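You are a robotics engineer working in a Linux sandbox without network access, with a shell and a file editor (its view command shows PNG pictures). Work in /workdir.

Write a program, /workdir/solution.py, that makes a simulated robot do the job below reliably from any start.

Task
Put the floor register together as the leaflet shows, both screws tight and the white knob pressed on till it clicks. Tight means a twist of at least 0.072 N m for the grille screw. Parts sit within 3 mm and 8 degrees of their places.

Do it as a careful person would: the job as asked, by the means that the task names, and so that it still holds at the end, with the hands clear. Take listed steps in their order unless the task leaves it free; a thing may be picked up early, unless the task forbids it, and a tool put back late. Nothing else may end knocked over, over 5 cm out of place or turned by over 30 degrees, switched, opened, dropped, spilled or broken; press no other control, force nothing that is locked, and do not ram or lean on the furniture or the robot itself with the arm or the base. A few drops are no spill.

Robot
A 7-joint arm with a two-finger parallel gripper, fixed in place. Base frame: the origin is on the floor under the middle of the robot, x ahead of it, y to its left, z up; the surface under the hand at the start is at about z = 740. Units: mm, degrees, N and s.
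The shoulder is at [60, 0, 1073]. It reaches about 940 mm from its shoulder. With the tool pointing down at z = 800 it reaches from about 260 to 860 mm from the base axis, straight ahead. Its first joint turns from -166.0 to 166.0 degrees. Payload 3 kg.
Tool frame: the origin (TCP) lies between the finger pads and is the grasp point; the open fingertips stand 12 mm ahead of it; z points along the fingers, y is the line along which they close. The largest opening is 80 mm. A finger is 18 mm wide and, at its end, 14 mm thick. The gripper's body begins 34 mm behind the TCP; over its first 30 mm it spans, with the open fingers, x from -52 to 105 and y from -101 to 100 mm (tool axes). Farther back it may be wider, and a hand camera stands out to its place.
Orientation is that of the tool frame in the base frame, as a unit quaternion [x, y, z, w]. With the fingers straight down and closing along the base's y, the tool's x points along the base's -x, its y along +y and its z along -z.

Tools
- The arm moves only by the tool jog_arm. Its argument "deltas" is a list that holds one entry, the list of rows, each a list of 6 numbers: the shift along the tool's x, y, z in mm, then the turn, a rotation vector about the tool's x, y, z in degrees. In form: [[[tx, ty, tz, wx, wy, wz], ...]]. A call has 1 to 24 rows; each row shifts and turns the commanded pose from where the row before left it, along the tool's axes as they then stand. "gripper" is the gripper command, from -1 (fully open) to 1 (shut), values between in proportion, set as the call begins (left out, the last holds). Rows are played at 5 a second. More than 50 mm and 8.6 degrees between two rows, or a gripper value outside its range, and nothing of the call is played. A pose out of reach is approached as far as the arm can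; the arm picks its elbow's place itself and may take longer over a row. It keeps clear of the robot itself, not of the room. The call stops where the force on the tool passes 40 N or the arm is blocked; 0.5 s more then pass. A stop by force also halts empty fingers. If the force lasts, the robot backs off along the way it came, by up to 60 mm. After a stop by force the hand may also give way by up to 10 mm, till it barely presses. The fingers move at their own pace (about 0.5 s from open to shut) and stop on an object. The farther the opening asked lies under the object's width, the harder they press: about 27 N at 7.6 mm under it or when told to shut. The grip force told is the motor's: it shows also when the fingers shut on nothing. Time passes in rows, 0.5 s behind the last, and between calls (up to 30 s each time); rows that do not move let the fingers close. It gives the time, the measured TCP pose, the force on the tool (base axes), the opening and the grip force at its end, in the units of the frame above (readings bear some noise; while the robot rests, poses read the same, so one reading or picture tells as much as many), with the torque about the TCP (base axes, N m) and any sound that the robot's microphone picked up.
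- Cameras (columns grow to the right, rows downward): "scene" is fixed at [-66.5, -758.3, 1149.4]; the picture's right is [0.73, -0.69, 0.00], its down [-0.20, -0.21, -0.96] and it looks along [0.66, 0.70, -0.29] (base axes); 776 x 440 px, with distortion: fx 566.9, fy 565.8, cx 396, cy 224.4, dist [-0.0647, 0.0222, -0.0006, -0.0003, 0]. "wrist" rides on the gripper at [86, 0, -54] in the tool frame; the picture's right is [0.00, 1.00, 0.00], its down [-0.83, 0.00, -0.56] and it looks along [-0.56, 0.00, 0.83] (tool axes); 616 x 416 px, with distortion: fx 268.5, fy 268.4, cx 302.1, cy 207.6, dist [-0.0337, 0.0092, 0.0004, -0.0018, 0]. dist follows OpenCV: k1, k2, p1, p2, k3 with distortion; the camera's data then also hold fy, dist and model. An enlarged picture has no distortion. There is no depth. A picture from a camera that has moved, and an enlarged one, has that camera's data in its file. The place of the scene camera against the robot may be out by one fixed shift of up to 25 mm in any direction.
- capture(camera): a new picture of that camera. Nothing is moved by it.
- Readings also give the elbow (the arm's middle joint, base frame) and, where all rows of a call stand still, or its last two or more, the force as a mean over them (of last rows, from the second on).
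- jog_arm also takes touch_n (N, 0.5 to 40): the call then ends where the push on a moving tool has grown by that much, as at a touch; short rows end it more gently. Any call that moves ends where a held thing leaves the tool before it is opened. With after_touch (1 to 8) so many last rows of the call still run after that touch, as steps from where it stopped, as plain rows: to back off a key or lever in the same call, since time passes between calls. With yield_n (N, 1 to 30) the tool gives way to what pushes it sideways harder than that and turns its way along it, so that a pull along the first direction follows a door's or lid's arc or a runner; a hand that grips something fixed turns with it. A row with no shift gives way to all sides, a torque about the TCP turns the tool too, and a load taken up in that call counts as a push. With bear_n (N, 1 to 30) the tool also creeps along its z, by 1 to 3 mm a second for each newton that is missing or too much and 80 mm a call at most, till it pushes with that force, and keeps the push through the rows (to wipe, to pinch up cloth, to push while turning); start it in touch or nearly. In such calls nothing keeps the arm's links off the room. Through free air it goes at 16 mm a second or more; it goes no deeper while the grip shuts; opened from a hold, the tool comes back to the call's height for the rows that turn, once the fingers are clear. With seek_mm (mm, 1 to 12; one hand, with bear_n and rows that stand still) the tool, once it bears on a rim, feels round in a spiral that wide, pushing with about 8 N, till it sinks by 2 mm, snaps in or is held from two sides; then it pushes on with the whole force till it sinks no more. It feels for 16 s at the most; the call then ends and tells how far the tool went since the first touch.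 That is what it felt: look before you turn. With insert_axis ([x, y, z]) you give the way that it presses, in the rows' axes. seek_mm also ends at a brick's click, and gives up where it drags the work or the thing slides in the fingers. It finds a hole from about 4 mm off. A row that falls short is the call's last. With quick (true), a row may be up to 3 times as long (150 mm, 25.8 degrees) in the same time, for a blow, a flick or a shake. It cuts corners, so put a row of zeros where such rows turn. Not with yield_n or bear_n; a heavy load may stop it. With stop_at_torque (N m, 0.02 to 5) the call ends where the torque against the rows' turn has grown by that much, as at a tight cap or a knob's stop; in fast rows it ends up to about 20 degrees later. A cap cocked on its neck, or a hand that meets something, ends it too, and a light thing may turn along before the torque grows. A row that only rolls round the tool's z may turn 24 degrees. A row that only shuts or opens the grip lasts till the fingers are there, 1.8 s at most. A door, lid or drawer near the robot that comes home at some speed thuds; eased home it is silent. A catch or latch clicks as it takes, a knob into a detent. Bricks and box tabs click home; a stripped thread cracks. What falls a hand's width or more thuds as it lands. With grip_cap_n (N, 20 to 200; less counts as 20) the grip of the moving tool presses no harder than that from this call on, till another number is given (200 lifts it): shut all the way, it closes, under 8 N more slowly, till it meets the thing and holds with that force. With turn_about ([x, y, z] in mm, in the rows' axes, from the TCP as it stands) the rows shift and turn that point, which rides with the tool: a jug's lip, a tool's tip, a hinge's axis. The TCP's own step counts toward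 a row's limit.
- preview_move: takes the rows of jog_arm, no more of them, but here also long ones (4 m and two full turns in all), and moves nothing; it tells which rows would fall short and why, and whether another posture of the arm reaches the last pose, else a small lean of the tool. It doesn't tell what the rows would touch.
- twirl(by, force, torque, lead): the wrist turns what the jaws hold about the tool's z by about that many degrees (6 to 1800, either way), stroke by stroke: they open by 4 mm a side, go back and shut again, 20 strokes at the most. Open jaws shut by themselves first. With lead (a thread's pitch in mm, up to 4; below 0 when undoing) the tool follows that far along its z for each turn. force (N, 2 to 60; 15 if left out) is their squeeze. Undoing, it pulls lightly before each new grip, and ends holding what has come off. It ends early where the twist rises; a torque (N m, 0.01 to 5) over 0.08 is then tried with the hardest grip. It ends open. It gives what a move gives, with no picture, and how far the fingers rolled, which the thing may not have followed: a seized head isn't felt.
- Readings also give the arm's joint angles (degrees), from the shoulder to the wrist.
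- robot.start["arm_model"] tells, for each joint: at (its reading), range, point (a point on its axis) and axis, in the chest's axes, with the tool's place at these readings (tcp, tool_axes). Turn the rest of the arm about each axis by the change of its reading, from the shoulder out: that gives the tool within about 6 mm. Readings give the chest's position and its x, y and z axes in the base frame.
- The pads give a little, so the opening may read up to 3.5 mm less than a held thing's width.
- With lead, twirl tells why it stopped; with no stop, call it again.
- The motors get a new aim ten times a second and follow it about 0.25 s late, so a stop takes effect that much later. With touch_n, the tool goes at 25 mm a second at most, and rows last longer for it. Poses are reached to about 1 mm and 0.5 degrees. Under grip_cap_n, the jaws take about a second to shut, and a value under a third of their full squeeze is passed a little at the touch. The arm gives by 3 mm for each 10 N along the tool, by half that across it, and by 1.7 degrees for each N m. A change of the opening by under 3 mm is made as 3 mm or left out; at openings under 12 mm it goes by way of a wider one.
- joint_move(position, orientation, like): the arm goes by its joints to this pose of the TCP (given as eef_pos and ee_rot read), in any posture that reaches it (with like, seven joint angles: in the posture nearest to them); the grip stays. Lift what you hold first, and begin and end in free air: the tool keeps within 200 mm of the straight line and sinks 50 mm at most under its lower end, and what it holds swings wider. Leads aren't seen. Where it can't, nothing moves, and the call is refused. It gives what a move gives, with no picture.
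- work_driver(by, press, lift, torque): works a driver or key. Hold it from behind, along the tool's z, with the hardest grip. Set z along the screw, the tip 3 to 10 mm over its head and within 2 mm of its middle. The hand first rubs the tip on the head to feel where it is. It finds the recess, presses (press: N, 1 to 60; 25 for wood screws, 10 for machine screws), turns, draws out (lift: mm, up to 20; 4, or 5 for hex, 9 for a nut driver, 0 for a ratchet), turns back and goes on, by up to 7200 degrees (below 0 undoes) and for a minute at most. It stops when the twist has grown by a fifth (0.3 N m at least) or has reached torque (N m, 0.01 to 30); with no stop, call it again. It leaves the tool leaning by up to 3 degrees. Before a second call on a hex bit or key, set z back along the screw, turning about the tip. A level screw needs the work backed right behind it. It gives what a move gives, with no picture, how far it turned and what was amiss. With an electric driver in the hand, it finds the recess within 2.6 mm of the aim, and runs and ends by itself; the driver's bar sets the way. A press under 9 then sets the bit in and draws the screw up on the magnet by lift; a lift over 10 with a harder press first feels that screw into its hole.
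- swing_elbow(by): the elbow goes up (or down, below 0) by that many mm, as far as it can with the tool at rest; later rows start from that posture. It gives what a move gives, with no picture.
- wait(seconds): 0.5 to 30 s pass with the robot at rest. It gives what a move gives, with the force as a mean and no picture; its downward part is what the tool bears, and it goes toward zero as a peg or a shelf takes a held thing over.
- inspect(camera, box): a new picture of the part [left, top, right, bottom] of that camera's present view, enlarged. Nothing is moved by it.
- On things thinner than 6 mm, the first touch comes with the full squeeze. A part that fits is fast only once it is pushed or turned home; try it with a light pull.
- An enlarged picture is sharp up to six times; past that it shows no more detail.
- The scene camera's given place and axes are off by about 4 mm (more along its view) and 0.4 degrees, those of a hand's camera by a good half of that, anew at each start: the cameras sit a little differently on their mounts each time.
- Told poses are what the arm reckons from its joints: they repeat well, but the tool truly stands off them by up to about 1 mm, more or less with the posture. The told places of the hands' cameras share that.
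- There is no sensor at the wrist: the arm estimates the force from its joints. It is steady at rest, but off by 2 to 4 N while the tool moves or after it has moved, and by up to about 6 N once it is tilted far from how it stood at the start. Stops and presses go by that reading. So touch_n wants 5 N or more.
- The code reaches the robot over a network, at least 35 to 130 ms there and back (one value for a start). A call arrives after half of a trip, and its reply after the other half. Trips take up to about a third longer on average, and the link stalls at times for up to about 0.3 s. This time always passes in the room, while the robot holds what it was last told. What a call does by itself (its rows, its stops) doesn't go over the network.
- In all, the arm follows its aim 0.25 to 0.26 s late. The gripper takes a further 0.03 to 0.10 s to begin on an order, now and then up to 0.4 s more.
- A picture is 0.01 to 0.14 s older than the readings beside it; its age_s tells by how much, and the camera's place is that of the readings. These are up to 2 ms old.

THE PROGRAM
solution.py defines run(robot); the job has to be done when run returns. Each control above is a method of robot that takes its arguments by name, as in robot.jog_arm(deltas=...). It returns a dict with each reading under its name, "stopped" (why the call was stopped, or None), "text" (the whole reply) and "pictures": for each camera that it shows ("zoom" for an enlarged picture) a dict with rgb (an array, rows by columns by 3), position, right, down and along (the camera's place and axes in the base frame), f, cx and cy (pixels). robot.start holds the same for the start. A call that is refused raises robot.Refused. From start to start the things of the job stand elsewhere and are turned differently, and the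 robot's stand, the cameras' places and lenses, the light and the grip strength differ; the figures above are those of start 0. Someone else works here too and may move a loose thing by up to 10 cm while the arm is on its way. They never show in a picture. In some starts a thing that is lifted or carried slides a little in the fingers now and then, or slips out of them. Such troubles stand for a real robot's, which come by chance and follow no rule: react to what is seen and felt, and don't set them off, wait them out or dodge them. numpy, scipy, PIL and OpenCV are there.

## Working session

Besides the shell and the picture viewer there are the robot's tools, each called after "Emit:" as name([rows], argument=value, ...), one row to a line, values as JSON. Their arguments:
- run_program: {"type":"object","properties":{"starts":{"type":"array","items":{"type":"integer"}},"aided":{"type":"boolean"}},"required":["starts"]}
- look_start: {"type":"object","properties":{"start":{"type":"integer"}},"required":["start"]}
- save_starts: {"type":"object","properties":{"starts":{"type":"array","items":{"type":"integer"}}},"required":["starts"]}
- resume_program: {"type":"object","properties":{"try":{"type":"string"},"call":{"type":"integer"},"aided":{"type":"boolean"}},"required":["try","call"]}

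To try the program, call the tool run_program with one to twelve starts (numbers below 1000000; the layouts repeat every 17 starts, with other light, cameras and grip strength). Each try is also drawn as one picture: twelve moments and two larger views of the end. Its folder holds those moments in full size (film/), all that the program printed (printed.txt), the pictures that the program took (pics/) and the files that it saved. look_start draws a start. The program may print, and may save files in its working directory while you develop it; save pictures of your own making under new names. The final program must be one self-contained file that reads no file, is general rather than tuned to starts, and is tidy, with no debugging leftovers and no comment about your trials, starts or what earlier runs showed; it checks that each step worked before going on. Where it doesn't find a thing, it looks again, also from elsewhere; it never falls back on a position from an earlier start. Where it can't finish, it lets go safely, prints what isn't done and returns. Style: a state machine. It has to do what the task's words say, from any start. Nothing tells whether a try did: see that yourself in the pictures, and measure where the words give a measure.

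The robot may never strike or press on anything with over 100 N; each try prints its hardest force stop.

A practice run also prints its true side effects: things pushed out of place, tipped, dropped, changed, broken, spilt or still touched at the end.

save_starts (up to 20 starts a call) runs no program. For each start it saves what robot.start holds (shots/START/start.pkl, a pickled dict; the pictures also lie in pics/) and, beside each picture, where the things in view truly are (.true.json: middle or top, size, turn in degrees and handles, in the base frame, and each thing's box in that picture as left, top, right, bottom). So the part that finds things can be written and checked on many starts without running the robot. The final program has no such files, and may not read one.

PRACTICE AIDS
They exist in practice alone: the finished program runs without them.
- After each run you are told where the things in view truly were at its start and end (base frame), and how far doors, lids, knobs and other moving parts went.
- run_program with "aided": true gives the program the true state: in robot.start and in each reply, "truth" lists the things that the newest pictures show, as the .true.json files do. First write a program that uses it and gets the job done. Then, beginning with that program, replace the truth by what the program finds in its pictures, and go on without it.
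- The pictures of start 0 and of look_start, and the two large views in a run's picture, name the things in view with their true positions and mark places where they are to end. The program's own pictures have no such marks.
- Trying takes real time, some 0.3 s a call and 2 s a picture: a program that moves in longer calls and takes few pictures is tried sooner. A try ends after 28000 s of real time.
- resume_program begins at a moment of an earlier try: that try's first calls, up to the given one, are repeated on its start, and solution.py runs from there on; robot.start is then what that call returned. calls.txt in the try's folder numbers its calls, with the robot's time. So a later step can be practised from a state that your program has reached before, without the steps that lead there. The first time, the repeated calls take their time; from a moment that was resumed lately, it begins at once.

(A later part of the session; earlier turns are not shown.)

```bash
cd /workdir && cat dev/p7_driver.py dev/p9_run.py
```

```text
    # -- tightening

    def plan_driver(self, driver):
        """(cost, grasp, opening): a grip on the handle with the hand leaning toward the tip."""
        grasps = [(tilt, make_pose(apply(driver.pose, [4, 0, 0]), hand_down(yaw_of(driver.pose) + 180, tilt)))
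                  for tilt in (-40, -32, -24, -12)]
        return self.cheapest([(0.3 * (40 + tilt) + (50 - width) / 6, grasp, width) for tilt, grasp in grasps
                              for width in (50, 42) if self.arm.strain(grasp) < 0.9], [driver])

    def take_driver(self):
        driver = self.need("driver")[0]
        picture = self.view(apply(driver.pose, DRIVER.middle), 230, span=125, width=50)
        self.refit(driver, DRIVER_CAPS, [picture], least=0.4)
        if self.driver_home is None:
            self.driver_home = driver.pose
        plan = self.plan_driver(driver)
        if plan is None:
            raise self.lose(driver, "the driver does not lie handy")
        _, grasp, width = plan
        self.travel(raised(grasp, 60), width)
        self.take_hold(driver, grasp, (28, 36))
        self.centre_hold()
        self.arm.rise(30, step=5)
        return self.align_driver

    def driver_tip(self):
        return apply(self.held.pose, [TIPS["driver"], 0, 0])

    def over(self, point, yaw):
        """The upright hand with the driver's tip at the point."""
        return make_pose(point - hand_down(yaw) @ self.driver_tip(), hand_down(yaw))

    def touch_table(self, hand):
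        self.travel(raised(hand, 25))
        self.feel_table()

    def feel_table(self):
        """Lowers the driver's tip onto the table; tells how far it went."""
        before = self.arm.height
        if not self.arm.feel(-55 * UP, 5):
            raise Trouble("the driver does not meet the table")
        return before - self.arm.height

    def align_driver(self):
        """Props the tip on the table and turns the hand until the driver lines up with it."""
        arm = self.arm
        offers = []
        for spot in self.free_spots():
            edge = max(0, box_gaps(TABLE_TOP, apply(inverse(self.bench.pose), spot)) + 240)
            for aside in (45, 60, 90, 120, -60, -90):
                yaw = heading(spot) + aside
                cost = (np.linalg.norm(spot - arm.pose[:3, 3]) / 150 + abs(aside - 70) / 90 + edge / 40
                        + 6 * arm.strain(self.over(spot, yaw)) + self.chance.uniform(0, 0.5))
                offers.append((cost, self.propped(spot, yaw, 20, 20 + self.slant()), 34, spot, yaw))
        plan = self.cheapest(offers, least_room=20)
        if plan is None:
            raise Trouble("no free place to prop the driver")
        spot, yaw = plan[3:]
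        for _ in range(4):
            slant = self.slant()
            if abs(slant) > MOST_SLANT:
                lean = math.copysign(20, slant)
                self.touch_table(self.propped(spot, yaw, lean, lean + slant))
                arm.go(make_pose(arm.aim[:3, 3], hand_down(yaw, lean * 0.93)), turn_step=3)
                self.swivelled(0)
                arm.rise(25, step=5)
            self.touch_table(self.over(spot, yaw))
            # So light a touch counts only when it is felt again at the same height.
            for _ in range(3):
                if self.feel_table() < 2:
                    break
            self.tip_is_at(spot, UP)
            arm.rise(45)
            self.measure_bit()
            if abs(self.slant()) <= MOST_SLANT:
                return self.tighten_screw
        raise Trouble("the driver does not line up with the fingers")

    def measure_bit(self):
        """Finds the driver's tip against the table; the handle stays between the pads."""
        hand, length = self.arm.pose, self.driver_tip()[2]
        picture = self.snap(apply(hand, [0, 0, length]), 52)
        fit = best_fit(fit_shape(BIT, [picture], hand @ make_pose([x, 0, length], turn([0, -90, 0])),
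                                 (0, 1.5, 1, 0, 0, 0), 1.5, slack=0.3) for x in np.arange(-27, 28, 1.5))
        if fit.score < 0.5:
            raise Trouble("the driver's tip is not in sight")
        tip = apply(inverse(hand), fit.pose[:3, 3])
        self.held.pose = make_pose(tip - TIPS["driver"] * unit(tip), turn([0, -90, 0]) @ turn_onto(
            [1, 0, 0], turn([0, 90, 0]) @ tip))
        log("bit", tip, self.driver_tip(), self.slant())

    def tighten_screw(self):
        arm, x = self.arm, self.nearest(self.loose_heads)
        top = self.loose_heads[x]
        plan = self.cheapest([(abs(aside - 70) / 30, self.over(top, heading(top) + aside), 34,
                               heading(top) + aside) for aside in range(-30, 151, 20)], least_room=10)
        if plan is None:
            raise Trouble("no room for the driver at the screw")
        yaw = plan[3]
        self.travel(self.over(top + 28 * UP, yaw))
        fit = fit_shape(HEAD, [self.snap(top, 22)], make_pose(top - 2 * UP, turn([0, 90, 0])),
                        (0, 3, 3, 0, 0, 0), 4, DRIVER.placed(arm.pose @ self.held.pose))
        if self.drive(x, fit.pose[:3, 3] + 2 * UP if fit.score > 0.6 else top, yaw):
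            del self.loose_heads[x]
        return self.align_driver if self.loose_heads else self.return_driver

    def drive(self, x, top, yaw):
        """Works the driver on the head whose top is there; tells whether the screw is tight."""
        arm = self.arm
        arm.settle(self.over(top + 11 * UP, yaw), (0.6, 0.5, 1.5), touch_n=10)
        arm.feel(-16 * UP, 5)
        log("touch over top", self.tip() - top)
        tight = False
        if abs(self.tip()[2] - top[2] + 1.5) < 3.5:
            arm.settle(self.over(top + 6 * UP, yaw), (0.6, 0.5, 1.5))
            arm.do("work_driver", by=1800, press=10, lift=4, torque=TIGHT)
            log("tip height", self.tip() - self.hole(x))
            seated = self.hole(x, HEAD_HEIGHT)[2]
            tight = "twist" in str(arm.reply["stopped"]) and self.tip()[2] < seated + 1
            sunk = arm.reply.get("turned", 0) / 360 * THREAD_PITCH
            self.loose_heads[x][2] = max(top[2] - sunk, seated)
        arm.rise(25, step=5)
        arm.unwind()
        return tight

    def lay_driver(self):
        """Props the tip where it lay, and swings the handle down onto the table."""
        arm = self.arm
        tip, yaw = apply(self.home, [TIPS["driver"], 0, 0]), yaw_of(self.home) + 180
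        tip[2] = TABLE
        slant = self.slant()
        self.touch_table(self.propped(tip, yaw, -40 - slant, -40))
        arm.go(*[self.propped(tip, yaw, lean, -40)
                 for lean in np.linspace(-40 - slant, -80, 12)], touch_n=25)
        self.swivelled(40)
        arm.feel(-20 * UP, 12)
        self.let_go(44, 60)

    def return_driver(self):
        self.lay_driver()
        picture = self.view(apply(self.home, DRIVER.middle), 230, span=125, width=50)
        fit = fit_shape(DRIVER_CAPS, [picture], self.home, FLAT, 10)
        if fit.score > 0.4 and self.at_home(fit.pose):
            self.bench.add("driver", fit.pose)
            self.stray = None

    def at_home(self, driver_pose):
        home = driver_pose if self.driver_home is None else self.driver_home
        return (np.linalg.norm(apply(driver_pose, DRIVER.middle) - apply(home, DRIVER.middle)) < 25
                and angle_between(driver_pose[:3, 0], home[:3, 0]) < 15)

    # -- knob

    def plan_knob(self, knob):
        return self.cheapest([(abs(aside - 20) / 60, make_pose(knob.place + 16 * UP, hand_down(
            heading(knob.place) + aside)), 36) for aside in range(-90, 181, 15)], [knob])

    def take_knob(self):
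        knob = self.need("knob")[0]
        plan = self.plan_knob(knob)
        if plan is None:
            raise self.lose(knob, "the knob does not stand handy")
        self.travel(raised(plan[1], 65), width=36)
        self.refit(knob, KNOB, [self.close_up(KNOB, knob.pose, 14)], (8, 8, 0, 0, 0, 0), least=0.45)
        self.take_hold(knob, make_pose(knob.place + 16 * UP, plan[1][:3, :3]), (16, 22))
        self.held.pose = make_pose(self.held.pose[:3, 3] * [1, 0, 1], np.diag([-1.0, 1.0, -1.0]))
        self.arm.rise(25)
        return self.set_knob_on

    def set_knob_on(self):
        arm, stem, spread = self.arm, self.bar_seat(0), (0.7, 0.5, 2.5, 0, 1, 0)
        yaw = min((yaw_of(stem) + aside for aside in (0, 180)),
                  key=lambda yaw: arm.strain(make_pose(stem[:3, 3], hand_down(yaw))))
        self.travel(self.hand_for(flat_pose(*stem[:2, 3], yaw, TABLE + 100)))
        for along, aside in ((0, 0), (0, 0), (1, 0), (-1, 0), (0, 0.8), (0, -0.8)):
            arm.go(self.hand_for(flat_pose(*stem[:2, 3], yaw, TABLE + 92)), step=6)
            picture = self.snap(apply(stem, [0, 0, 68]), 36)
            self.check_hold(KNOB_FOOT, picture, spread, 4, 0.55)
            fit = best_fit(fit_shape(STEM_END, [picture], nudged(stem, [x, y, 0, 0, 0, 0]),
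                                     (1.5, 1, 0, 0, 0, 0), 1.5, slack=0.3)
                           for x in (0, 1.5, -1.5, 3, -3) for y in (0, 1.2, -1.2))
            if fit.score > 0.55:
                stem = fit.pose
            place = apply(stem, [along, aside, STEM_TOP - BAR_LEVEL])
            arm.settle(self.hand_for(flat_pose(*place[:2], yaw, place[2] + 5)), (0.5, 0.5, 1))
            arm.feel(-15 * UP, 8, step=1)
            log("knob", self.tip() - place)
            if self.tip()[2] < place[2] - 4:
                break
            self.tip_is_at(place, UP)
            spread = (2.5, 0.5, 0.3, 0, 1, 0)
        else:
            raise Trouble("the knob does not go onto the stem")
        self.let_go(36, 30)
        return self.press_knob

    def press_knob(self):
        """Presses the knob home with the shut fingertips, harder each time, until it clicks."""
        arm, place = self.arm, self.stray.place
        home = make_pose([*place[:2], TABLE + KNOB_LEVEL + KNOB_HEIGHT + TIP_REACH],
                         hand_down(heading(place) + wrap(yaw_of(self.frame) - heading(place) - 45, 180) + 45))
        self.travel(raised(home, 30), width=0)
        for force, step in ((28, 1.2), (38, 1.2), (40, 3)):
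            arm.settle(raised(home, 11), (0.7, 0.7, 1.5), touch_n=12)
            arm.feel(-28 * UP, force, step)
            arm.go(raised(home, 14), step=5)
            if any("snap" in sound for sound in arm.sounds):
                self.note_fitted("knob", flat_pose(*place[:2], 0, TABLE + KNOB_LEVEL))
                return
        raise Trouble("the knob does not click")

    def finish(self):
        """Takes the hand well clear of the register."""
        self.face(self.in_frame(0, PLATE)[:3, 3], 300, yaw_of(self.bench.pose) + 90, 60, 60)
        self.done.add("job")

    # -- things that fell, were moved or lie awkwardly

    def note_fitted(self, kind, seat):
        self.stray = None
        if kind == "louver":
            self.fitted[round(offset(self.frame, seat)[0])] = self.bench.add("fitted louver", seat)
        else:
            self.bench.add(kind, seat)
            self.done.add(kind)

    def seat_of(self, thing):
        """The seat that a louver, the tie bar or the grille lies in, or None."""
        seats = {"louver": [self.in_frame(x, LEDGE) for x in self.empty_slots()],
                 "tie bar": [self.bar_seat(0), self.bar_seat(180)],
                 "grille": [self.grille_seat(0), self.grille_seat(180)]}.get(thing.kind, [])
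        limits = {"louver": (3.5, 3.5, 4, 4, 14, 3), "tie bar": (4.5, 4.5, 5, 12, 2, 2),
                  "grille": (2.8, 2.8, 2.5, 1.5, 0.8, 1)}
        return next((seat for seat in seats
                     if np.all(np.abs(offset(seat, thing.pose)) < limits[thing.kind])), None)

    def lies_handy(self, thing):
        """Whether the thing's own step can take it as it lies; a pose near level is made level."""
        kind, pose = thing.kind, thing.pose
        if kind == "tie bar" and abs(pose[2, 1]) > 0.95 and apply(pose, BAR.middle)[2] < TABLE + 6:
            rot = turn_onto(pose[:3, 1], np.sign(pose[2, 1]) * UP) @ pose[:3, :3]
            thing.pose = make_pose(np.r_[apply(pose, BAR.middle)[:2], TABLE + 2] - rot @ BAR.middle, rot)
            return False
        level = TABLE + STAND_FLOOR * (kind == "tie bar" and pose[2, 3] > TABLE + 3)
        usual = nudged(flat_pose(*pose[:2, 3], yaw_of(pose), level),
                       DRIVER_LIE if kind == "driver" else np.zeros(6))
        miss = np.abs(offset(usual, pose)[2:5])
        if np.any(miss > LEANS.get(kind, (3.5, 8, 5))):
            return False
        if kind == "tie bar":
            thing.pose = make_pose(usual[:3, 3], pose[:3, :3])
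        elif kind != "louver" or np.all(miss < (1.2, 2, 2)):
            thing.pose = usual
        if kind == "driver" and not self.loose_heads:
            return self.at_home(usual)
        plan = {"louver": self.plan_louver, "tie bar": self.plan_bar, "grille": self.plan_grille,
                "driver": self.plan_driver, "knob": self.plan_knob}[kind]
        return self.bench.all("frame")[0].distance(thing.place[None]) > 0 and plan(thing) is not None

    def find_stray(self):
        thing, kind = self.stray, self.stray.kind
        if kind == "screw" and self.grille is not None:
            for x in self.empty_holes:
                if np.linalg.norm((self.hole(x) - thing.place)[:2]) < 12:
                    top = self.measure_head(self.hole(x))
                    if top is not None:
                        return self.note_screw(x, top)
        pose = self.search(kind, thing.place)
        if pose is None:
            self.stray = None
            raise Trouble(f"the {kind} is nowhere in sight")
        thing.pose = pose
        seat = self.seat_of(thing)
        if seat is not None and (kind != "tie bar" or self.bar_seated()):
            return self.note_fitted(kind, seat)
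        if kind == "knob" and np.linalg.norm(offset(self.in_frame(0, KNOB_LEVEL + 3), pose)[:3] / [3.5, 3.5, 5]) < 1:
            return self.press_knob
        if kind != "screw" and (not self.lies_handy(thing) or thing.setbacks > 2):
            return self.take_stray
        self.bench.things.append(thing)
        self.stray = None
        return None

    @contextlib.contextmanager
    def minding_stray(self):
        """For so long the stray thing, having been seen, counts as standing in the way."""
        self.bench.things.append(self.stray)
        try:
            yield
        finally:
            self.bench.forget(self.stray)

    def stroke_stray(self, stroke, opening):
        arm = self.arm
        with self.minding_stray():
            self.travel(raised(stroke[0], 45), opening)
        if not arm.feel(-39 * UP, 8, step=3):
            arm.feel(-6 * UP, 8)
            for start, end in zip(stroke, stroke[1:]):
                if arm.feel(end[:3, 3] - start[:3, 3], 15, step=3):
                    break
        arm.rise(50, step=6)

    def push_stray(self):
        self.stroke_stray(*self.plan_push(self.stray))

    def take_stray(self):
        thing = self.stray
        plan = self.plan_topple(thing) if thing.kind == "louver" and thing.setbacks < 3 else None
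        if plan:
            thing.setbacks += 1
            return self.stroke_stray(*plan)
        plan = self.plan_rescue(thing) or self.plan_rescue(thing, (0, 18, -18))
        if plan is None:
            return self.push_stray
        _, hand, opening, thing.pose, grip = plan
        with self.minding_stray():
            direct = thing.kind == "tie bar" and self.plan_seating(inverse(hand) @ thing.pose)
            unready = direct and self.unseated_louver() is not None
        if unready and apply(thing.pose, BAR.middle)[2] < TABLE + 20:
            self.bench.things.append(thing)
            self.stray = None
            return self.check_louvers
        with self.minding_stray():
            self.travel(raised(hand, 50), opening)
        grounded = apply(hand, np.concatenate(fingertips(opening)))[:, 2].min() < TABLE + 1
        self.pinch(thing, hand, (max(grip.width - 4.5, 0.4), grip.width + 3.5), sink=2.5 * grounded)
        self.centre_hold(grip.point, grip.across)
        self.arm.rise(25, step=4)
        return self.seat_bar if direct and not unready else self.lay_stray

    def lay_stray(self):
        wishes, holds = [], [make_pose([0, 0, 18], hand_down(side)) for side in (0, 180)]
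        rest = np.eye(4)
        if self.held.kind == "driver":
            holds = [make_pose([4, 0, 16], hand_down(180, -40))]
            wishes = [] if self.at_home(self.home) else [self.driver_home]
        elif self.by_tab_edges():
            side = np.sign(self.held.pose[2, 1])
            rest = make_pose([0, 0, 0], turn([90 * side, 0, 0]))
            holds = [make_pose([0, 41 * side, 14], hand_down(90 * side, -48))]
        self.put_down(self.plan_bed(wishes, holds, rest))

    # -- the state machine

    def next_task(self):
        """The step with which the empty hand goes on; None when nothing is left."""
        if self.bench is None:
            return self.find_frame
        for due, step in (
                (not self.bench.all("leaflet"), self.look_round),
                (self.stray, self.find_stray),
                (self.suspect, self.clear_slot),
                (self.empty_slots(), self.take_louver),
                ("tie bar" not in self.done, self.check_louvers),
                ("grille" not in self.done, self.check_bar),
                (len(self.empty_holes) == len(HOLES), self.check_grille),
                (any(self.proud(x) > 3.6 for x in self.loose_heads), self.run_in_screw),
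                (self.empty_holes, self.take_screw),
                (self.loose_heads, self.take_driver),
                ("knob" not in self.done, self.take_knob),
                ("job" not in self.done, self.finish)):
            if due:
                return step
        return None

    def progress(self):
        return (len(self.fitted), len(self.done), len(self.empty_holes), len(self.loose_heads),
                self.stray.kind if self.stray else None)

    def undone(self):
        left = [f"{len(self.empty_slots())} louvers"] * bool(self.empty_slots())
        left += [f"the {kind}" for kind in ("tie bar", "grille", "knob") if kind not in self.done]
        left += [f"{len(self.empty_holes)} screws to put in"] * bool(self.empty_holes)
        left += [f"{len(self.loose_heads)} screws to tighten"] * bool(self.loose_heads)
        return left + ([f"the {self.stray.kind} to find or put in its place"] if self.stray else [])

    def put_back(self):
        if self.held.kind == "driver" and abs(self.slant()) < 60:
            self.lay_driver()
        elif self.held.kind == "screw":
            self.put_down(self.screw_bed())
        else:
            self.put_down(self.home)

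    def recover(self, trouble, put_back):
        """Frees the hand after a setback, and notes whether it still holds its thing."""
        arm = self.arm
        for _ in range(3):
            try:
                arm.rest()
                arm.aim = arm.pose
                if self.held and not self.widths[0] < arm.width < self.widths[1]:
                    self.held, self.stray = None, Thing(self.held.kind, arm.pose @ self.held.pose)
                if not self.held and arm.width > 2 and arm.reply["finger_force"] > 5:
                    arm.grip(arm.width + 12)
                if arm.height < 250:
                    arm.rise(25 if self.held else 50, step=6)
                if isinstance(trouble, OutOfReach):
                    self.untangle()
                if self.held and put_back:
                    self.put_back()
                return
            except (Trouble, self.robot.Refused) as further:
                print(f"recover: {further}")
                trouble = further

    def give_up(self):
        """Puts back what the hand holds; failing that, lowers it until it rests, and lets go."""
        self.recover(None, put_back=True)
        if self.held:
            with contextlib.suppress(Trouble, self.robot.Refused):
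                self.arm.feel((TIP_REACH - self.arm.height) * UP, 12, step=3)
                self.let_go(self.arm.width + 12, 60)

    def work(self, step):
        """Runs the steps. After trouble a step with a thing in hand is tried once more."""
        visits = collections.Counter()
        while step:
            stage, carrying = (step.__name__, self.progress()), bool(self.held)
            if all(self.progress()[:4] != seen[1][:4] for seen in visits):
                self.arm.caution, self.mishaps = 1.0, []
            visits[stage] += 1
            if visits[stage] > MOST_VISITS:
                return self.give_up()
            try:
                step = step() or self.next_task()
            except (Trouble, self.robot.Refused) as trouble:
                print(f"{step.__name__}: {trouble}")
                if not carrying:
                    self.mishaps.append(self.arm.pose)
                    if not isinstance(trouble, OutOfReach):
                        self.mishaps.append(nudged(self.arm.pose, [0, 0, 0, 0, 0, 180]))
                self.recover(trouble, put_back=not carrying or visits[stage] % 2 == 0)
                if not self.held:
                    step = self.next_task()
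                elif not carrying:
                    step = self.lay_stray


def run(robot):
    job = Job(robot)
    job.work(job.find_frame)
    if job.undone():
        print("Not done:", ", ".join(job.undone()))
```

```bash
cd /workdir && cat dev/p1_vision.py; cat dev/t.py; cat tmp/b.py
```

```text
# ---------------------------------------------------------------- seeing

def box(x, y, z):
    """Corners of a box; each argument is a range, or a half width about zero."""
    spans = [s if isinstance(s, tuple) else (-s, s) for s in (x, y, z)]
    return np.array([[a, b, c] for a in spans[0] for b in spans[1] for c in spans[2]], float)


def drum(axis, profile, middle=(0, 0, 0), sides=24):
    """Corners of a round convex solid along an axis (0 to 2), from (place, radius) pairs."""
    angles = np.linspace(0, 2 * np.pi, sides, endpoint=False)
    rings = [np.stack([np.full(sides, float(at)), r * np.cos(angles), r * np.sin(angles)], 1)
             for at, r in profile]
    return np.roll(np.concatenate(rings), axis, 1) + middle


def box_gaps(corners, points):
    """How far points lie from a box; below zero inside it."""
    beyond = np.abs(points - corners.mean(0)) - np.ptp(corners, axis=0) / 2
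    return np.linalg.norm(np.maximum(beyond, 0), axis=-1) + np.minimum(beyond.max(-1), 0)


def sample(image, pixels):
    pixels = np.asarray(pixels, np.float32)
    grid = pixels.reshape(len(pixels), -1, 2)
    return cv2.remap(image, grid, None, cv2.INTER_LINEAR,
                     borderMode=cv2.BORDER_REPLICATE).reshape(pixels.shape[:-1])


def depth_in(polygon, pixels):
    """How far pixels lie inside a convex polygon; below zero outside."""
    sides = unit(np.roll(polygon, -1, 0) - polygon)
    away = pixels[:, None] - polygon
    return (sides[:, 0] * away[..., 1] - sides[:, 1] * away[..., 0]).min(1)


class Lens:
    """A camera at a pose whose axes are right, down and along."""

    def __init__(self, shot, pose):
        self.pose = pose
        self.focal = np.array([shot["f"], shot.get("fy", shot["f"])], float)
        self.centre = np.array([shot["cx"], shot["cy"]], float) - 0.5
        self.bend = np.array(shot.get("dist", np.zeros(5)), float)
        self.size = np.array(shot["rgb"].shape[1::-1])

    @property
    def eye(self):
        return self.pose[:3, 3]

    def bent(self, flat):
        k1, k2, p1, p2, k3 = self.bend
        x, y = flat[..., 0], flat[..., 1]
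        r2 = np.minimum(x * x + y * y, 4.0)
        swell = 1 + r2 * (k1 + r2 * (k2 + r2 * k3))
        return np.stack([x * swell + 2 * p1 * x * y + p2 * (r2 + 2 * x * x),
                         y * swell + 2 * p2 * x * y + p1 * (r2 + 2 * y * y)], -1)

    def flatten(self, points):
        local = apply(inverse(self.pose), points)
        return local[..., :2] / np.maximum(local[..., 2:], 1.0)

    def project(self, points):
        return self.bent(self.flatten(points)) * self.focal + self.centre

    def ray(self, pixel):
        seen = flat = (np.asarray(pixel, float) - self.centre) / self.focal
        for _ in range(5):
            flat = flat + seen - self.bent(flat)
        return unit(self.pose[:3, :3] @ np.r_[flat, 1.0])

    def on_level(self, pixel, z):
        ray = self.ray(pixel)
        return self.eye + ray * (z - self.eye[2]) / ray[2]

    def shows(self, pixels, margin=3):
        return np.all((pixels > margin) & (pixels < self.size - 1 - margin), -1)

    def pixels_per_mm(self, point):
        return self.focal[0] / max(apply(inverse(self.pose), point)[2], 20.0)


class Picture(Lens):
    """A picture, with maps ("tones") in each of which one material is near 1 and wood near 0."""

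    # Weights of the red-to-green and green-to-blue hues, and the lowest level.
    TONES = {"copper": (4.0, 0.0, -0.2), "red": (1.8, -1.3, -0.2), "brass": (-2.2, 2.0, -0.2),
             "pale": (-1.5, -4.5, -0.5), "sallow": (1.5, 4.5, -0.2)}

    def __init__(self, shot, pose, tint=(0.0, 0.0), hiders=()):
        super().__init__(shot, pose)
        self.logs = np.log(cv2.GaussianBlur(shot["rgb"].astype(np.float32), (0, 0), 0.7) + 6)
        self.tint = tint
        self.hiders = list(hiders)
        self.tones = {}

    def hues(self):
        return self.logs[..., 0] - self.logs[..., 1], self.logs[..., 1] - self.logs[..., 2]

    def tone(self, name):
        if name not in self.tones:
            if name in ("dark", "steel", "bright"):
                light = np.exp(self.logs).mean(2)
                level = (1 - light / np.percentile(light, 80)) * (-2.5 if name == "bright" else 1.2)
                level = np.clip(level, -0.4, 1.2)
            elif name == "black":
                level = self.tone("dark") - np.clip(self.tone("dark"), 0, 1) * np.clip(
                    cv2.GaussianBlur(self.tone("copper"), (0, 0), 1), 0, 1)
            elif name == "grey":
                level = self.tone("pale") + 0.8 * np.clip(self.tone("dark"), 0, 0.6)
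            elif name == "shade":
                level = -1.2 * self.logs.mean(2)
            elif name == "lit red":
                red, green = np.exp(self.logs[..., 0]), np.exp(self.logs[..., 1])
                level = 1.2 * np.log(np.clip(3 * (red - green), 0, red) + 10)
            elif name == "white":
                level = 2.2 * (self.logs[..., 2] - np.percentile(self.logs[..., 2], 65))
            else:
                *weights, lowest = self.TONES[name]
                level = np.clip(sum(weight * (hue - base) for weight, hue, base
                                    in zip(weights, self.hues(), self.tint)), lowest, 1.2)
                if name == "pale":
                    level = np.minimum(level, np.maximum(2 * (0.75 - self.tone("dark")), -0.1))
            self.tones[name] = level.astype(np.float32)
        return self.tones[name]

    def speck(self, tone, point, reach, areas):
        """The middle pixel of the patch of a tone, of such an area, that is nearest the point."""
        scale = self.pixels_per_mm(point)
        patches = cv2.GaussianBlur(self.tone(tone), (0, 0), 0.4 * scale) * self.free_mask([]) > 0.7
        _, _, stats, middles = cv2.connectedComponentsWithStats(patches.astype(np.uint8))
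        found = [(np.linalg.norm(middle - self.project(point)) / scale, tuple(middle))
                 for middle, area in zip(middles[1:], stats[1:, cv2.CC_STAT_AREA] / scale ** 2)
                 if areas[0] < area < areas[1]]
        return np.array(min(found)[1]) if found and min(found)[0] < reach else None

    def hull(self, points):
        flat = self.flatten(points)
        order = cv2.convexHull(flat.astype(np.float32), returnPoints=False)[:, 0]
        return flat[order], order

    def hidden(self, points, solids, margin):
        """Which points fall within so many pixels of the solids' images."""
        flat = self.flatten(points)
        hidden = np.zeros(len(flat), bool)
        for solid in solids:
            hidden |= depth_in(self.hull(solid)[0], flat) > -margin / self.focal[0]
        return hidden

    def free_mask(self, hiders):
        mask = np.ones(self.size[::-1], np.float32)
        for solid in self.hiders + list(hiders):
            ring = solid[self.hull(solid)[1]]
            corners = self.project(np.linspace(ring, np.roll(ring, -1, 0), 6, axis=1))
            cv2.fillPoly(mask, [np.clip(corners, -9000, 9000).reshape(-1, 2).astype(np.int32)], 0.0)
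        return mask


class Shape:
    """A part as convex solids, each with its tone (None where a solid only hides others)."""

    def __init__(self, *solids, sharp=None):
        self.solids = solids
        self.sharp = sharp
        self.corners = np.concatenate([corners for _, corners in solids])
        self.middle = (self.corners.min(0) + self.corners.max(0)) / 2

    def placed(self, pose):
        return [apply(pose, corners) for _, corners in self.solids]

    def outline(self, picture, pose, hiders):
        """Per tone: points of the visible outline (part's axes), their pixels and normals."""
        placed = self.placed(pose)
        for index, (tone, corners) in enumerate(self.solids):
            if tone is None:
                continue
            ring = corners[picture.hull(placed[index])[1]]
            ring = np.r_[ring, ring[:1]]
            lengths = np.linalg.norm(np.diff(picture.flatten(apply(pose, ring)), axis=0), axis=1)
            run = np.r_[0, np.cumsum(np.minimum(lengths * picture.focal[0], 1500))]
            marks = np.arange(1.0, run[-1] - 0.3, max(3.0, run[-1] / 400))
            if len(marks) < 4:
                continue
            points, ahead = (np.stack([np.interp(at, run, ring[:, k]) for k in range(3)], 1)
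                             for at in (marks, marks + 0.2))
            world = apply(pose, points)
            pixels = picture.project(world)
            along = unit(picture.project(apply(pose, ahead)) - pixels)
            keep = picture.shows(pixels) & ~picture.hidden(world, picture.hiders + hiders, 3)
            keep &= ~picture.hidden(world, placed[:index] + placed[index + 1:], 1)
            if self.sharp:
                keep &= self.sharp(points)
            if keep.any():
                yield tone, points[keep], pixels[keep], along[keep, ::-1] * [1, -1]


def find_edges(tone, pixels, normals, reach, blur):
    """Along each normal: where the tone falls most, and by how much."""
    pitch = max(0.5, blur / 2)
    span = int(math.ceil(reach / pitch))
    steps = np.arange(-span - 4, span + 5) * pitch
    levels = sample(tone, pixels[:, None] + steps[:, None] * normals[:, None])
    falls = (levels[:, 1:-5] + levels[:, 2:-4] - levels[:, 4:-2] - levels[:, 5:-1]) / 2
    steps = steps[3:-3]
    best = 1 + np.argmax((falls * (1 - 0.4 * (steps / steps[-1]) ** 2))[:, 1:-1], 1)
    before, peak, after = (falls[np.arange(len(falls)), best + k] for k in (-1, 0, 1))
    nudge = np.clip((after - before) / np.maximum(2 * (2 * peak - before - after), 1e-6), -1, 1)
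    return steps[best] + nudge * pitch, peak


class Fit(NamedTuple):
    pose: np.ndarray
    score: float
    count: int


def fit_shape(shape, pictures, guess, spread, reach, hiders=(), slack=0.4):
    """Moves a shape until its outline lies on the pictures' edges.

    spread tells how far each of the six coordinates may be off the guess (0: not at all), reach
    how far the edges are sought. The score is the share of the outline that meets an edge.
    """
    spread = np.array(spread, float)
    free = np.flatnonzero(spread)
    step = np.zeros(6)
    met = np.zeros(0)
    for share in (1, 1, 0.6, 0.4, 0.25, 0.15, 0, 0):
        pose = nudged(guess, step)
        probes = [nudged(guess, step + 0.01 * np.eye(6)[k]) for k in free]
        rows = []
        for picture in pictures:
            scale = picture.pixels_per_mm(apply(pose, shape.middle))
            close = max(1.0, slack * scale)
            near = max(2 * close, share * reach * scale)
            for tone, points, pixels, normals in shape.outline(picture, pose, list(hiders)):
                gaps, falls = find_edges(picture.tone(tone), pixels, normals, near,
                                         max(near / 6, min(close, 2.0)))
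                slopes = [((picture.project(apply(probe, points)) - pixels) * normals).sum(1) * 100
                          for probe in probes]
                rows.append(np.column_stack([gaps / close, falls, np.full(len(gaps), near / close)]
                                            + [slope / close for slope in slopes]))
        if not rows:
            return Fit(guess, 0.0, 0)
        rows = np.concatenate(rows)
        gaps, falls, near, slopes = rows[:, 0], rows[:, 1], rows[:, 2], rows[:, 3:]
        trust = np.clip(falls / 0.3 - 0.2, 0, 1) * 200 / max(len(gaps), 50)
        change = np.zeros(len(free))
        for width in (0.6, 0.4, 0.25, 0.25):
            weights = trust / (1 + ((gaps - slopes @ change) / (near * width)) ** 2) ** 2
            stiff = spread[free] ** -2
            change = np.linalg.solve((slopes.T * weights) @ slopes + np.diag(stiff),
                                     slopes.T @ (weights * gaps) - stiff * step[free])
        step[free] += change
        met = (np.abs(gaps - slopes @ change) < 1) & (falls > 0.12)
    return Fit(nudged(guess, step), float(met.mean()), len(met))


def best_fit(fits):
    return max(fits, key=lambda fit: fit.score, default=Fit(None, 0.0, 0))


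def fit_by_sight_lines(shape, pictures, guess):
    """Shifts a small shape to where the lines of sight meet along which each picture shows it."""
    fits = [fit_shape(shape, [picture], guess, (4, 4, 4, 0, 0, 0), 6, slack=0.3) for picture in pictures]
    rays = [(picture.eye, unit(apply(fit.pose, shape.middle) - picture.eye))
            for picture, fit in zip(pictures, fits)]
    middle = apply(guess, shape.middle)
    return Fit(shifted(guess, meeting(rays, middle) - middle), np.mean([fit.score for fit in fits]),
               sum(fit.count for fit in fits))


def filling(solid, pose, pictures):
    """How much of a solid's inside shows its tone: 1 for all of it."""
    tone, corners = solid
    core = apply(pose, corners.mean(0) + np.concatenate(
        [share * (corners - corners.mean(0)) for share in (0.1, 0.3, 0.5, 0.7)]))
    return np.mean([np.clip(sample(picture.tone(tone), picture.project(core)) / 0.7, 0, 1)
                    for picture in pictures])


def votes_for(pictures, tone, points, widest, hiders):
    """For each point: how many pictures show the tone there, in a patch no wider than widest."""
    middle, votes = points.mean(0), np.zeros(len(points), int)
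    for index, picture in enumerate(pictures):
        level = picture.tone(tone)
        size = int(widest * picture.pixels_per_mm(middle))
        level = level - np.maximum(cv2.morphologyEx(level, cv2.MORPH_OPEN, np.ones((size, size))), 0)
        toned = cv2.dilate(level, np.ones((3, 3))) * picture.free_mask(hiders) > 0.55
        running = np.flatnonzero(votes >= index - 1)
        pixels = picture.project(points[running])
        shown = picture.shows(pixels)
        columns, rows = np.rint(pixels[shown]).astype(int).T
        votes[running[shown]] += toned[rows, columns]
    return votes


def line_through(points, radius, length, chance):
    """The ends of the stretch of line that most points lie near, and which points these are."""
    first, second = points[chance.integers(len(points), size=(2, 400))][:, :, None]
    away, along = points - (first + second) / 2, unit(second - first + 0.1)
    near = (np.linalg.norm(np.cross(away, along), axis=-1) < radius) & (
        np.abs((away * along).sum(-1)) < 0.6 * length)
    near = near[near.sum(1).argmax()]
    middle = points[near].mean(0)
    along = np.linalg.svd(points[near] - middle, full_matrices=False)[2][0]
    return middle + np.outer(np.percentile((points[near] - middle) @ along, (1, 99)), along), near


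def outline_contrast(shape, pictures, spots, rot):
    """For each spot: how much darker a shape of flat polygons is just inside than just outside."""
    pairs = []
    for _, corners in shape.solids:
        edge = np.concatenate(np.linspace(corners, np.roll(corners, -1, 0), 4)[:-1])
        inward = 8 * unit(corners.mean(0) - edge)
        pairs.append(np.stack([edge + inward, edge - inward], 1))
    points = spots[:, None, None] + np.concatenate(pairs) @ rot.T
    total, count = 0.0, 20.0
    for picture in pictures:
        pixels = picture.project(points)
        seen = np.all((sample(picture.free_mask([]), pixels) > 0.99) & picture.shows(pixels), -1)
        shades = sample(cv2.GaussianBlur(picture.tone("shade"), (0, 0), 1.5), pixels)
        total = total + (np.clip(shades[..., 0] - shades[..., 1], -0.4, 0.4) * seen).sum(1)
        count = count + seen.sum(1)
    return total / count


class Plan:
    """Pictures laid flat on a level rectangle: area is a pose, half its half sizes."""

    def __init__(self, pictures, area, half, pitch, hiders=()):
        self.pictures, self.area, self.pitch = pictures, area, pitch
        axes = [np.arange(-h, h + pitch / 2, pitch) for h in half]
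        self.grid = apply(area, np.stack(np.meshgrid(*axes, [0.0]), -1)[:, :, 0])
        self.pixels = [picture.project(self.grid) for picture in pictures]
        self.weights = np.array([
            (sample(picture.free_mask(hiders), pixels) > 0.99) * picture.shows(pixels, 1)
            * unit(picture.eye - self.grid)[..., 2] ** 4 * picture.pixels_per_mm(area[:3, 3])
            for picture, pixels in zip(pictures, self.pixels)])
        self.seen = self.weights.max(0) > 0

    def lay(self, images):
        layers = np.array([sample(image, pixels) for image, pixels in zip(images, self.pixels)])
        return np.take_along_axis(layers, self.weights.argmax(0)[None], 0)[0] * self.seen

    def stencil(self, solids, yaw, band):
        """A kernel: the mean inside the solids less that in a band round them."""
        flats = [(corners @ turn_z(yaw).T)[:, :2] / self.pitch for corners in solids]
        half = (np.abs(np.concatenate(flats)).max(0) + band / self.pitch).astype(int) + 2
        inside = np.zeros(2 * half[::-1] + 1, np.uint8)
        for flat in flats:
            cv2.fillConvexPoly(inside, cv2.convexHull(((flat + half) * 8).astype(np.int32)), 1, shift=3)
        gap = cv2.distanceTransform(1 - inside, cv2.DIST_L2, 3) * self.pitch
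        around = (gap > self.pitch) & (gap <= self.pitch + band)
        return (inside / inside.sum() - around / around.sum()).astype(np.float32)

    def search(self, shape, yaws, band, apart, most, least):
        """The best matches of a shape lying flat, as (pose of the level, score)."""
        names = sorted({tone for tone, _ in shape.solids if tone})
        tones = {name: np.clip(self.lay([p.tone(name) for p in self.pictures]), -0.3, 1)
                 for name in names}
        best = np.full(self.seen.shape, -1.0, np.float32)
        best_yaw = np.zeros(self.seen.shape)
        for yaw in yaws:
            score = np.min([
                cv2.filter2D(tones[name], -1, borderType=cv2.BORDER_CONSTANT, kernel=self.stencil(
                    [corners for tone, corners in shape.solids if tone == name], yaw, band))
                for name in names], 0)
            best_yaw[score > best] = yaw
            best = np.maximum(best, score)
        matches = []
        while len(matches) < most and best.max() > least:
            row, column = np.unravel_index(best.argmax(), best.shape)
            pose = flat_pose(*self.grid[row, column, :2], yaw_of(self.area) + best_yaw[row, column])
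            matches.append((pose, float(best[row, column])))
            cv2.ellipse(best, (int(column), int(row)), (np.ones(2) * apart / self.pitch).astype(int),
                        best_yaw[row, column], 0, 360, -1.0, -1)
        return matches
"""offline harness"""
import pickle,glob,json,os,sys,time
import numpy as np
np.set_printoptions(precision=2,suppress=True,linewidth=170)
open('/workdir/tmp/all.py','w').write(''.join(open(_f).read() for _f in sorted(glob.glob('/workdir/dev/p[0-9]_*.py')))); exec(compile(open('/workdir/tmp/all.py').read(),'/workdir/tmp/all.py','exec'))
def told_cam(c): return make_pose(c['position'],Rotation.from_matrix(np.stack([c['right'],c['down'],c['along']],1)).as_matrix())
def data(s):
    d=pickle.load(open(f'/workdir/runs/019_start{s}/data.pkl','rb'))
    for l in d['log']:
        l['shot']=dict(l['cam'],rgb=cv2.imdecode(l['jpg'],1)); l['hand']=make_pose(l['eef'],Rotation.from_quat(l['rot']).as_matrix())
    return d
def loadshot(f):
    c=json.load(open(f.replace('.png','.json'))); c['rgb']=cv2.imread(f)[:,:,::-1].copy(); return c
def draw(pic,rgb,shape,pose,im=None,col=(0,255,0),sc=1,hiders=()):
    if im is None: im=cv2.resize(rgb[:,:,::-1],None,fx=sc,fy=sc,interpolation=cv2.INTER_CUBIC)
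    for tone,pts,px,n in shape.outline(pic,pose,list(hiders)):
        for p in (px+.5)*sc-.5: im[int(round(p[1])),int(round(p[0]))]=col
    return im
def sheet(ims,cols,f='/workdir/tmp/a.png',sc=1,flip=True):
    h=max(i.shape[0] for i in ims);w=max(i.shape[1] for i in ims)
    M=np.zeros(((len(ims)+cols-1)//cols*h,cols*w,3),np.uint8)
    for k,i in enumerate(ims): M[k//cols*h:k//cols*h+i.shape[0],k%cols*w:k%cols*w+i.shape[1]]=i[::-1,::-1] if flip else i
    cv2.imwrite(f,M if sc==1 else cv2.resize(M,None,fx=sc,fy=sc,interpolation=cv2.INTER_AREA))
def fp(p): return np.r_[p[:3,3],yaw_of(p)]
def calibrate(shot,mount,width):
    tips=Shape(*[('dark',apply(inverse(mount),t)) for t in fingertips(width)],sharp=lambda p:(lambda q:(abs(q[:,1])<width/2+8)&(q[:,2]>-6))(apply(mount,p)))
    p=Picture(shot,np.eye(4)); f=fit_shape(tips,[p],np.eye(4),(3,3,4,0,0,.3),3,slack=.25)
    return mount@inverse(f.pose),f,p,tips
def prep(s):
    d=data(s); L=d['log']; M0=inverse(L[0]['hand'])@told_cam(L[0]['cam'])
    l=[l for l in L if l['tag']=='tile'][0]; M,f,_,_=calibrate(l['shot'],M0,l['width'])
    F=[t for t in d['truth'] if t['name']=='register frame'][0]; F0=flat_pose(*F['centre'][:2],F['yaw'])
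    for l in L: l['pic']=Picture(l['shot'],l['hand']@M,hiders=[apply(l['hand'],c) for c in finger_solids(l['width'])])
    p=L[1]['pic']; g=apply(F0,np.stack(np.meshgrid(np.arange(-450,450,10.),np.arange(-250,100,10.),[0]),-1).reshape(-1,3)); px=p.project(g); px=px[p.shows(px)]
    tint=[float(np.median(sample(h,px))) for h in p.hues()]
    for l in L: l['pic'].tint=tint
    d['F']=F0; d['M']=M; d['tag']=lambda t:[l for l in L if l['tag']==t]; d['T']=lambda n:[t for t in d['truth'] if t['name']==n]
    return d
NOM=make_pose([86,0,-54],np.array([[0,1,0],[-.8273,0,-.5618],[-.5618,0,.8273]]).T)
class Unkeep(pickle.Unpickler):
    def persistent_load(s, p): return vars(s).setdefault('things', {}).setdefault(p[0], Thing(p[1], np.array(p[2])))
def state(f):
    S=Unkeep(open(f,'rb')).load()
    if S['bench'] is None: return None
    job=Job.__new__(Job); vars(job).update(mishaps=[],fitted={},heads={},stray=None,chance=np.random.default_rng(0)); vars(job).update(S['st']); job.bench=Bench(S['bench'][0])
    if S.get('new'): job.bench.things=S['bench'][1]
    else:
        vars(job).pop('empty_slots',None); job.bench.things=[Thing(*t) for t in S['bench'][1]]; job.held=S['held'] and Thing(*S['held'])
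    job.arm=Arm.__new__(Arm); job.arm.aim=job.arm.pose=S['aim']; job.arm.shoulder=S['shoulder']; job.arm.width=30; job.arm.caution=1.0
    job.camera=Camera.__new__(Camera); vars(job.camera).update(S['cam']); return job
def pic(job,f,w):
    c=loadshot(f); hand=told_cam(c)@inverse(NOM); return Picture(c,hand@job.camera.mount,job.camera.tint,[apply(hand,q) for q in finger_solids(w)])
def show(job): print([(t.kind,*apply(inverse(job.bench.pose),t.place)[:2].round().astype(int).tolist(),round(wrap(yaw_of(t.pose)-yaw_of(job.bench.pose)))) for t in job.bench.things[2:]])
_fit=fit_shape
def verbose():
    global fit_shape
    def fit_shape(shape,pictures,guess,*a,**k):
        f=_fit(shape,pictures,guess,*a,**k); print('  fit',next((k for k,v in globals().items() if v is shape),'?'),offset(guess,f.pose),round(f.score,2),f.count,fp(f.pose)); return f
def takes(run):
    run=glob.glob(f'/workdir/runs/{run:03d}_*')[0] if isinstance(run,int) else run
    T=pickle.load(open(run+'/takes.pkl','rb')); out=[]
    files=[f for f in sorted(glob.glob(run+'/pics/*.png'),key=lambda f:int(os.path.basename(f).split('_')[0])) if 'scene' not in f and not os.path.basename(f).startswith('000')]
    for t,f in zip(T,files[-len(T):]):
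        c=loadshot(f); p=Picture(c,t['pose'],t['tint'],t['hiders']); p.rgb=c['rgb']; p.file=f
        for k in ('call','hand','width','mount','who','step'): setattr(p,k,t[k])
        out.append(p)
    return out
def truth(start):
    seen={}
    for f in glob.glob(f'/workdir/shots/{start%17}/pics/*.true.json'):
        j=json.load(open(f)); j=j if isinstance(j,list) else j.get('things',j)
        for t in j: seen[(t['name'],tuple(np.round(t.get('centre',t.get('top')))))]=t
    return list(seen.values())
def tone_im(p,name): return np.dstack([np.clip(p.tone(name)*160+60,0,255).astype(np.uint8)]*3)
def measure(make,x0,cases,spread=FLAT,reach=3,rounds=4,slack=.4,prior=2.0,hiders=()):
    """cases: (pictures, pose). Alternates pose fits and a joint linear step on the dimensions."""
    x=np.array(x0,float); poses=[c[1] for c in cases]; free=np.flatnonzero(spread); n=len(x)
    for r in range(rounds):
        shape=make(*x); H=np.eye(n)/prior**2; g=(np.array(x0)-x)/prior**2; scores=[]
        for i,(pics,_) in enumerate(cases):
            f=_fit(shape,pics,poses[i],spread,reach,hiders,slack); poses[i]=pose=f.pose; scores.append(round(f.score,2)); J=[];R=[];W=[]
            for p in pics:
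                sc=p.pixels_per_mm(apply(pose,shape.middle)); placed=shape.placed(pose)
                idx=[k for k,(t,_) in enumerate(shape.solids) if t]
                for tone,pts,px,nm in shape.outline(p,pose,list(hiders)):
                    k=min(idx,key=lambda k:np.abs(depth_in(p.hull(placed[k])[0],p.flatten(apply(pose,pts)))).mean())
                    gaps,falls=find_edges(p.tone(tone),px,nm,max(2,1.5*sc),1.5); fl=p.flatten(apply(pose,pts)); d0=depth_in(p.hull(placed[k])[0],fl)
                    cols=[(depth_in(p.hull(make(*(x+.05*np.eye(n)[j])).placed(pose)[k])[0],fl)-d0)*p.focal[0]/.05/sc for j in range(n)]
                    cols+=[((p.project(apply(nudged(pose,.01*np.eye(6)[j]),pts))-px)*nm).sum(1)*100/sc for j in free]
                    J.append(np.stack(cols,1)); R.append(gaps/sc); W.append(np.clip(falls/.3-.2,0,1)/(1+(gaps/sc/.8)**2)**2)
            J,R,W=map(np.concatenate,(J,R,W)); A=(J.T*W)@J; b=J.T@(W*R); D=np.linalg.inv(A[n:,n:]+np.diag(np.array(spread,float)[free]**-2))
            H+=A[:n,:n]-A[:n,n:]@D@A[n:,:n]; g+=b[:n]-A[:n,n:]@D@b[n:]
        x+=np.linalg.solve(H,g); print(r,x,scores)
    return x,poses
def collected():
    out=[]
    for d in sorted(glob.glob('/workdir/runs/04[23]_start*')):
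        s=int(d.split('start')[1])
        if s==124: continue
        job=state(sorted(glob.glob(d+'/state*.pkl'),key=lambda f:int(f.split('state')[1][:-4]))[-1]) if len(glob.glob(d+'/state*.pkl'))>1 else None
        out.append((s,d))
    return out
def lastjob(d): return state(sorted(glob.glob(d+'/state*.pkl'),key=lambda f:int(f.split('state')[1][:-4]))[-1])
ALL={}
def things(s):
    if not ALL:
        for k in range(17): ALL[k]=truth(k)
        for f in glob.glob('/workdir/runs/04[23]_start*/truth.pkl'): ALL[int(f.split('start')[1].split('/')[0])%17]+=pickle.load(open(f,'rb'))
        for k in range(17):
            try: ALL[k]+=pickle.load(open(f'/workdir/runs/019_start{k}/data.pkl','rb'))['truth']
            except Exception: pass
            u=[]
            for t in ALL[k]:
                if 'centre' in t and not any(v['name']==t['name'] and np.linalg.norm(np.subtract(v['centre'],t['centre']))<15 for v in u): u.append(t)
            ALL[k]=u
    return ALL[s%17]
def before(d,call):
    n=max(k for k in (int(os.path.basename(f)[5:-4]) for f in glob.glob(d+'/state*.pkl')) if k<call)
    return n,state(f'{d}/state{n}.pkl')
def rundirs(*rs): return [d for r in rs for d in sorted(glob.glob(f'/workdir/runs/{r:03d}_start*'))]
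def searches(run,kind):
    """(dir, call, job, last three pictures, logged result)"""
    import re
    for d in rundirs(run):
        T=None
        for l in open(d+'/log.txt'):
            if ' SEARCH '+kind in l:
                c=int(l[1:].split()[0]); T=T or takes(d); n,job=before(d,c)
                yield d[-3:],c,job,[p for p in T if n<p.call<=c],re.sub(r'array|\s+',' ',l.split('->')[1])[:110]
exec(open('/workdir/dev/t.py').read())
H=Shape(*both_sides("dark", drum(2, [(18, 2.8), (18.1, 2.8)], (24, 0, 0)), 0))
bad=0
for d in rundirs(46,48,51,52,53,60):
    L=[l for l in open(d+'/log.txt') if 'SURVEY' in l]
    c=int(L[0][1:].split()[0]); n=min(k for k in (int(os.path.basename(f)[5:-4]) for f in glob.glob(d+'/state*.pkl')) if k>=c)
    job=state(f'{d}/state{n}.pkl'); P=[p for p in takes(d) if p.call<=c][-3:]
    bench=job.bench; bench.forget(*bench.all('block')); hid=bench.hiders([t for t in bench.things if t.kind in('stand','screw')],1)
    plan=Plan(P,nudged(bench.pose,[-10,10,18,0,0,0]),(565,285),2,hid)
    m=plan.search(H,range(0,180,4),7,(40,25),6,0.05)
    r=[(apply(inverse(bench.pose),p[:3,3])[:2].round().tolist(),round(v,2),round(fit_shape(H,P,p,FLAT,8,hid,1.2).score,2)) for p,v in m]
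    ok=[x for x in r if abs(x[0][0]-290)<8 and abs(x[0][1]+55)<8]; no=[x for x in r if x not in ok]
    print(d[-12:],ok[:1],'rank',r.index(ok[0]) if ok else None,'| other',sorted(no,key=lambda x:-x[1]*x[2])[:1])
```

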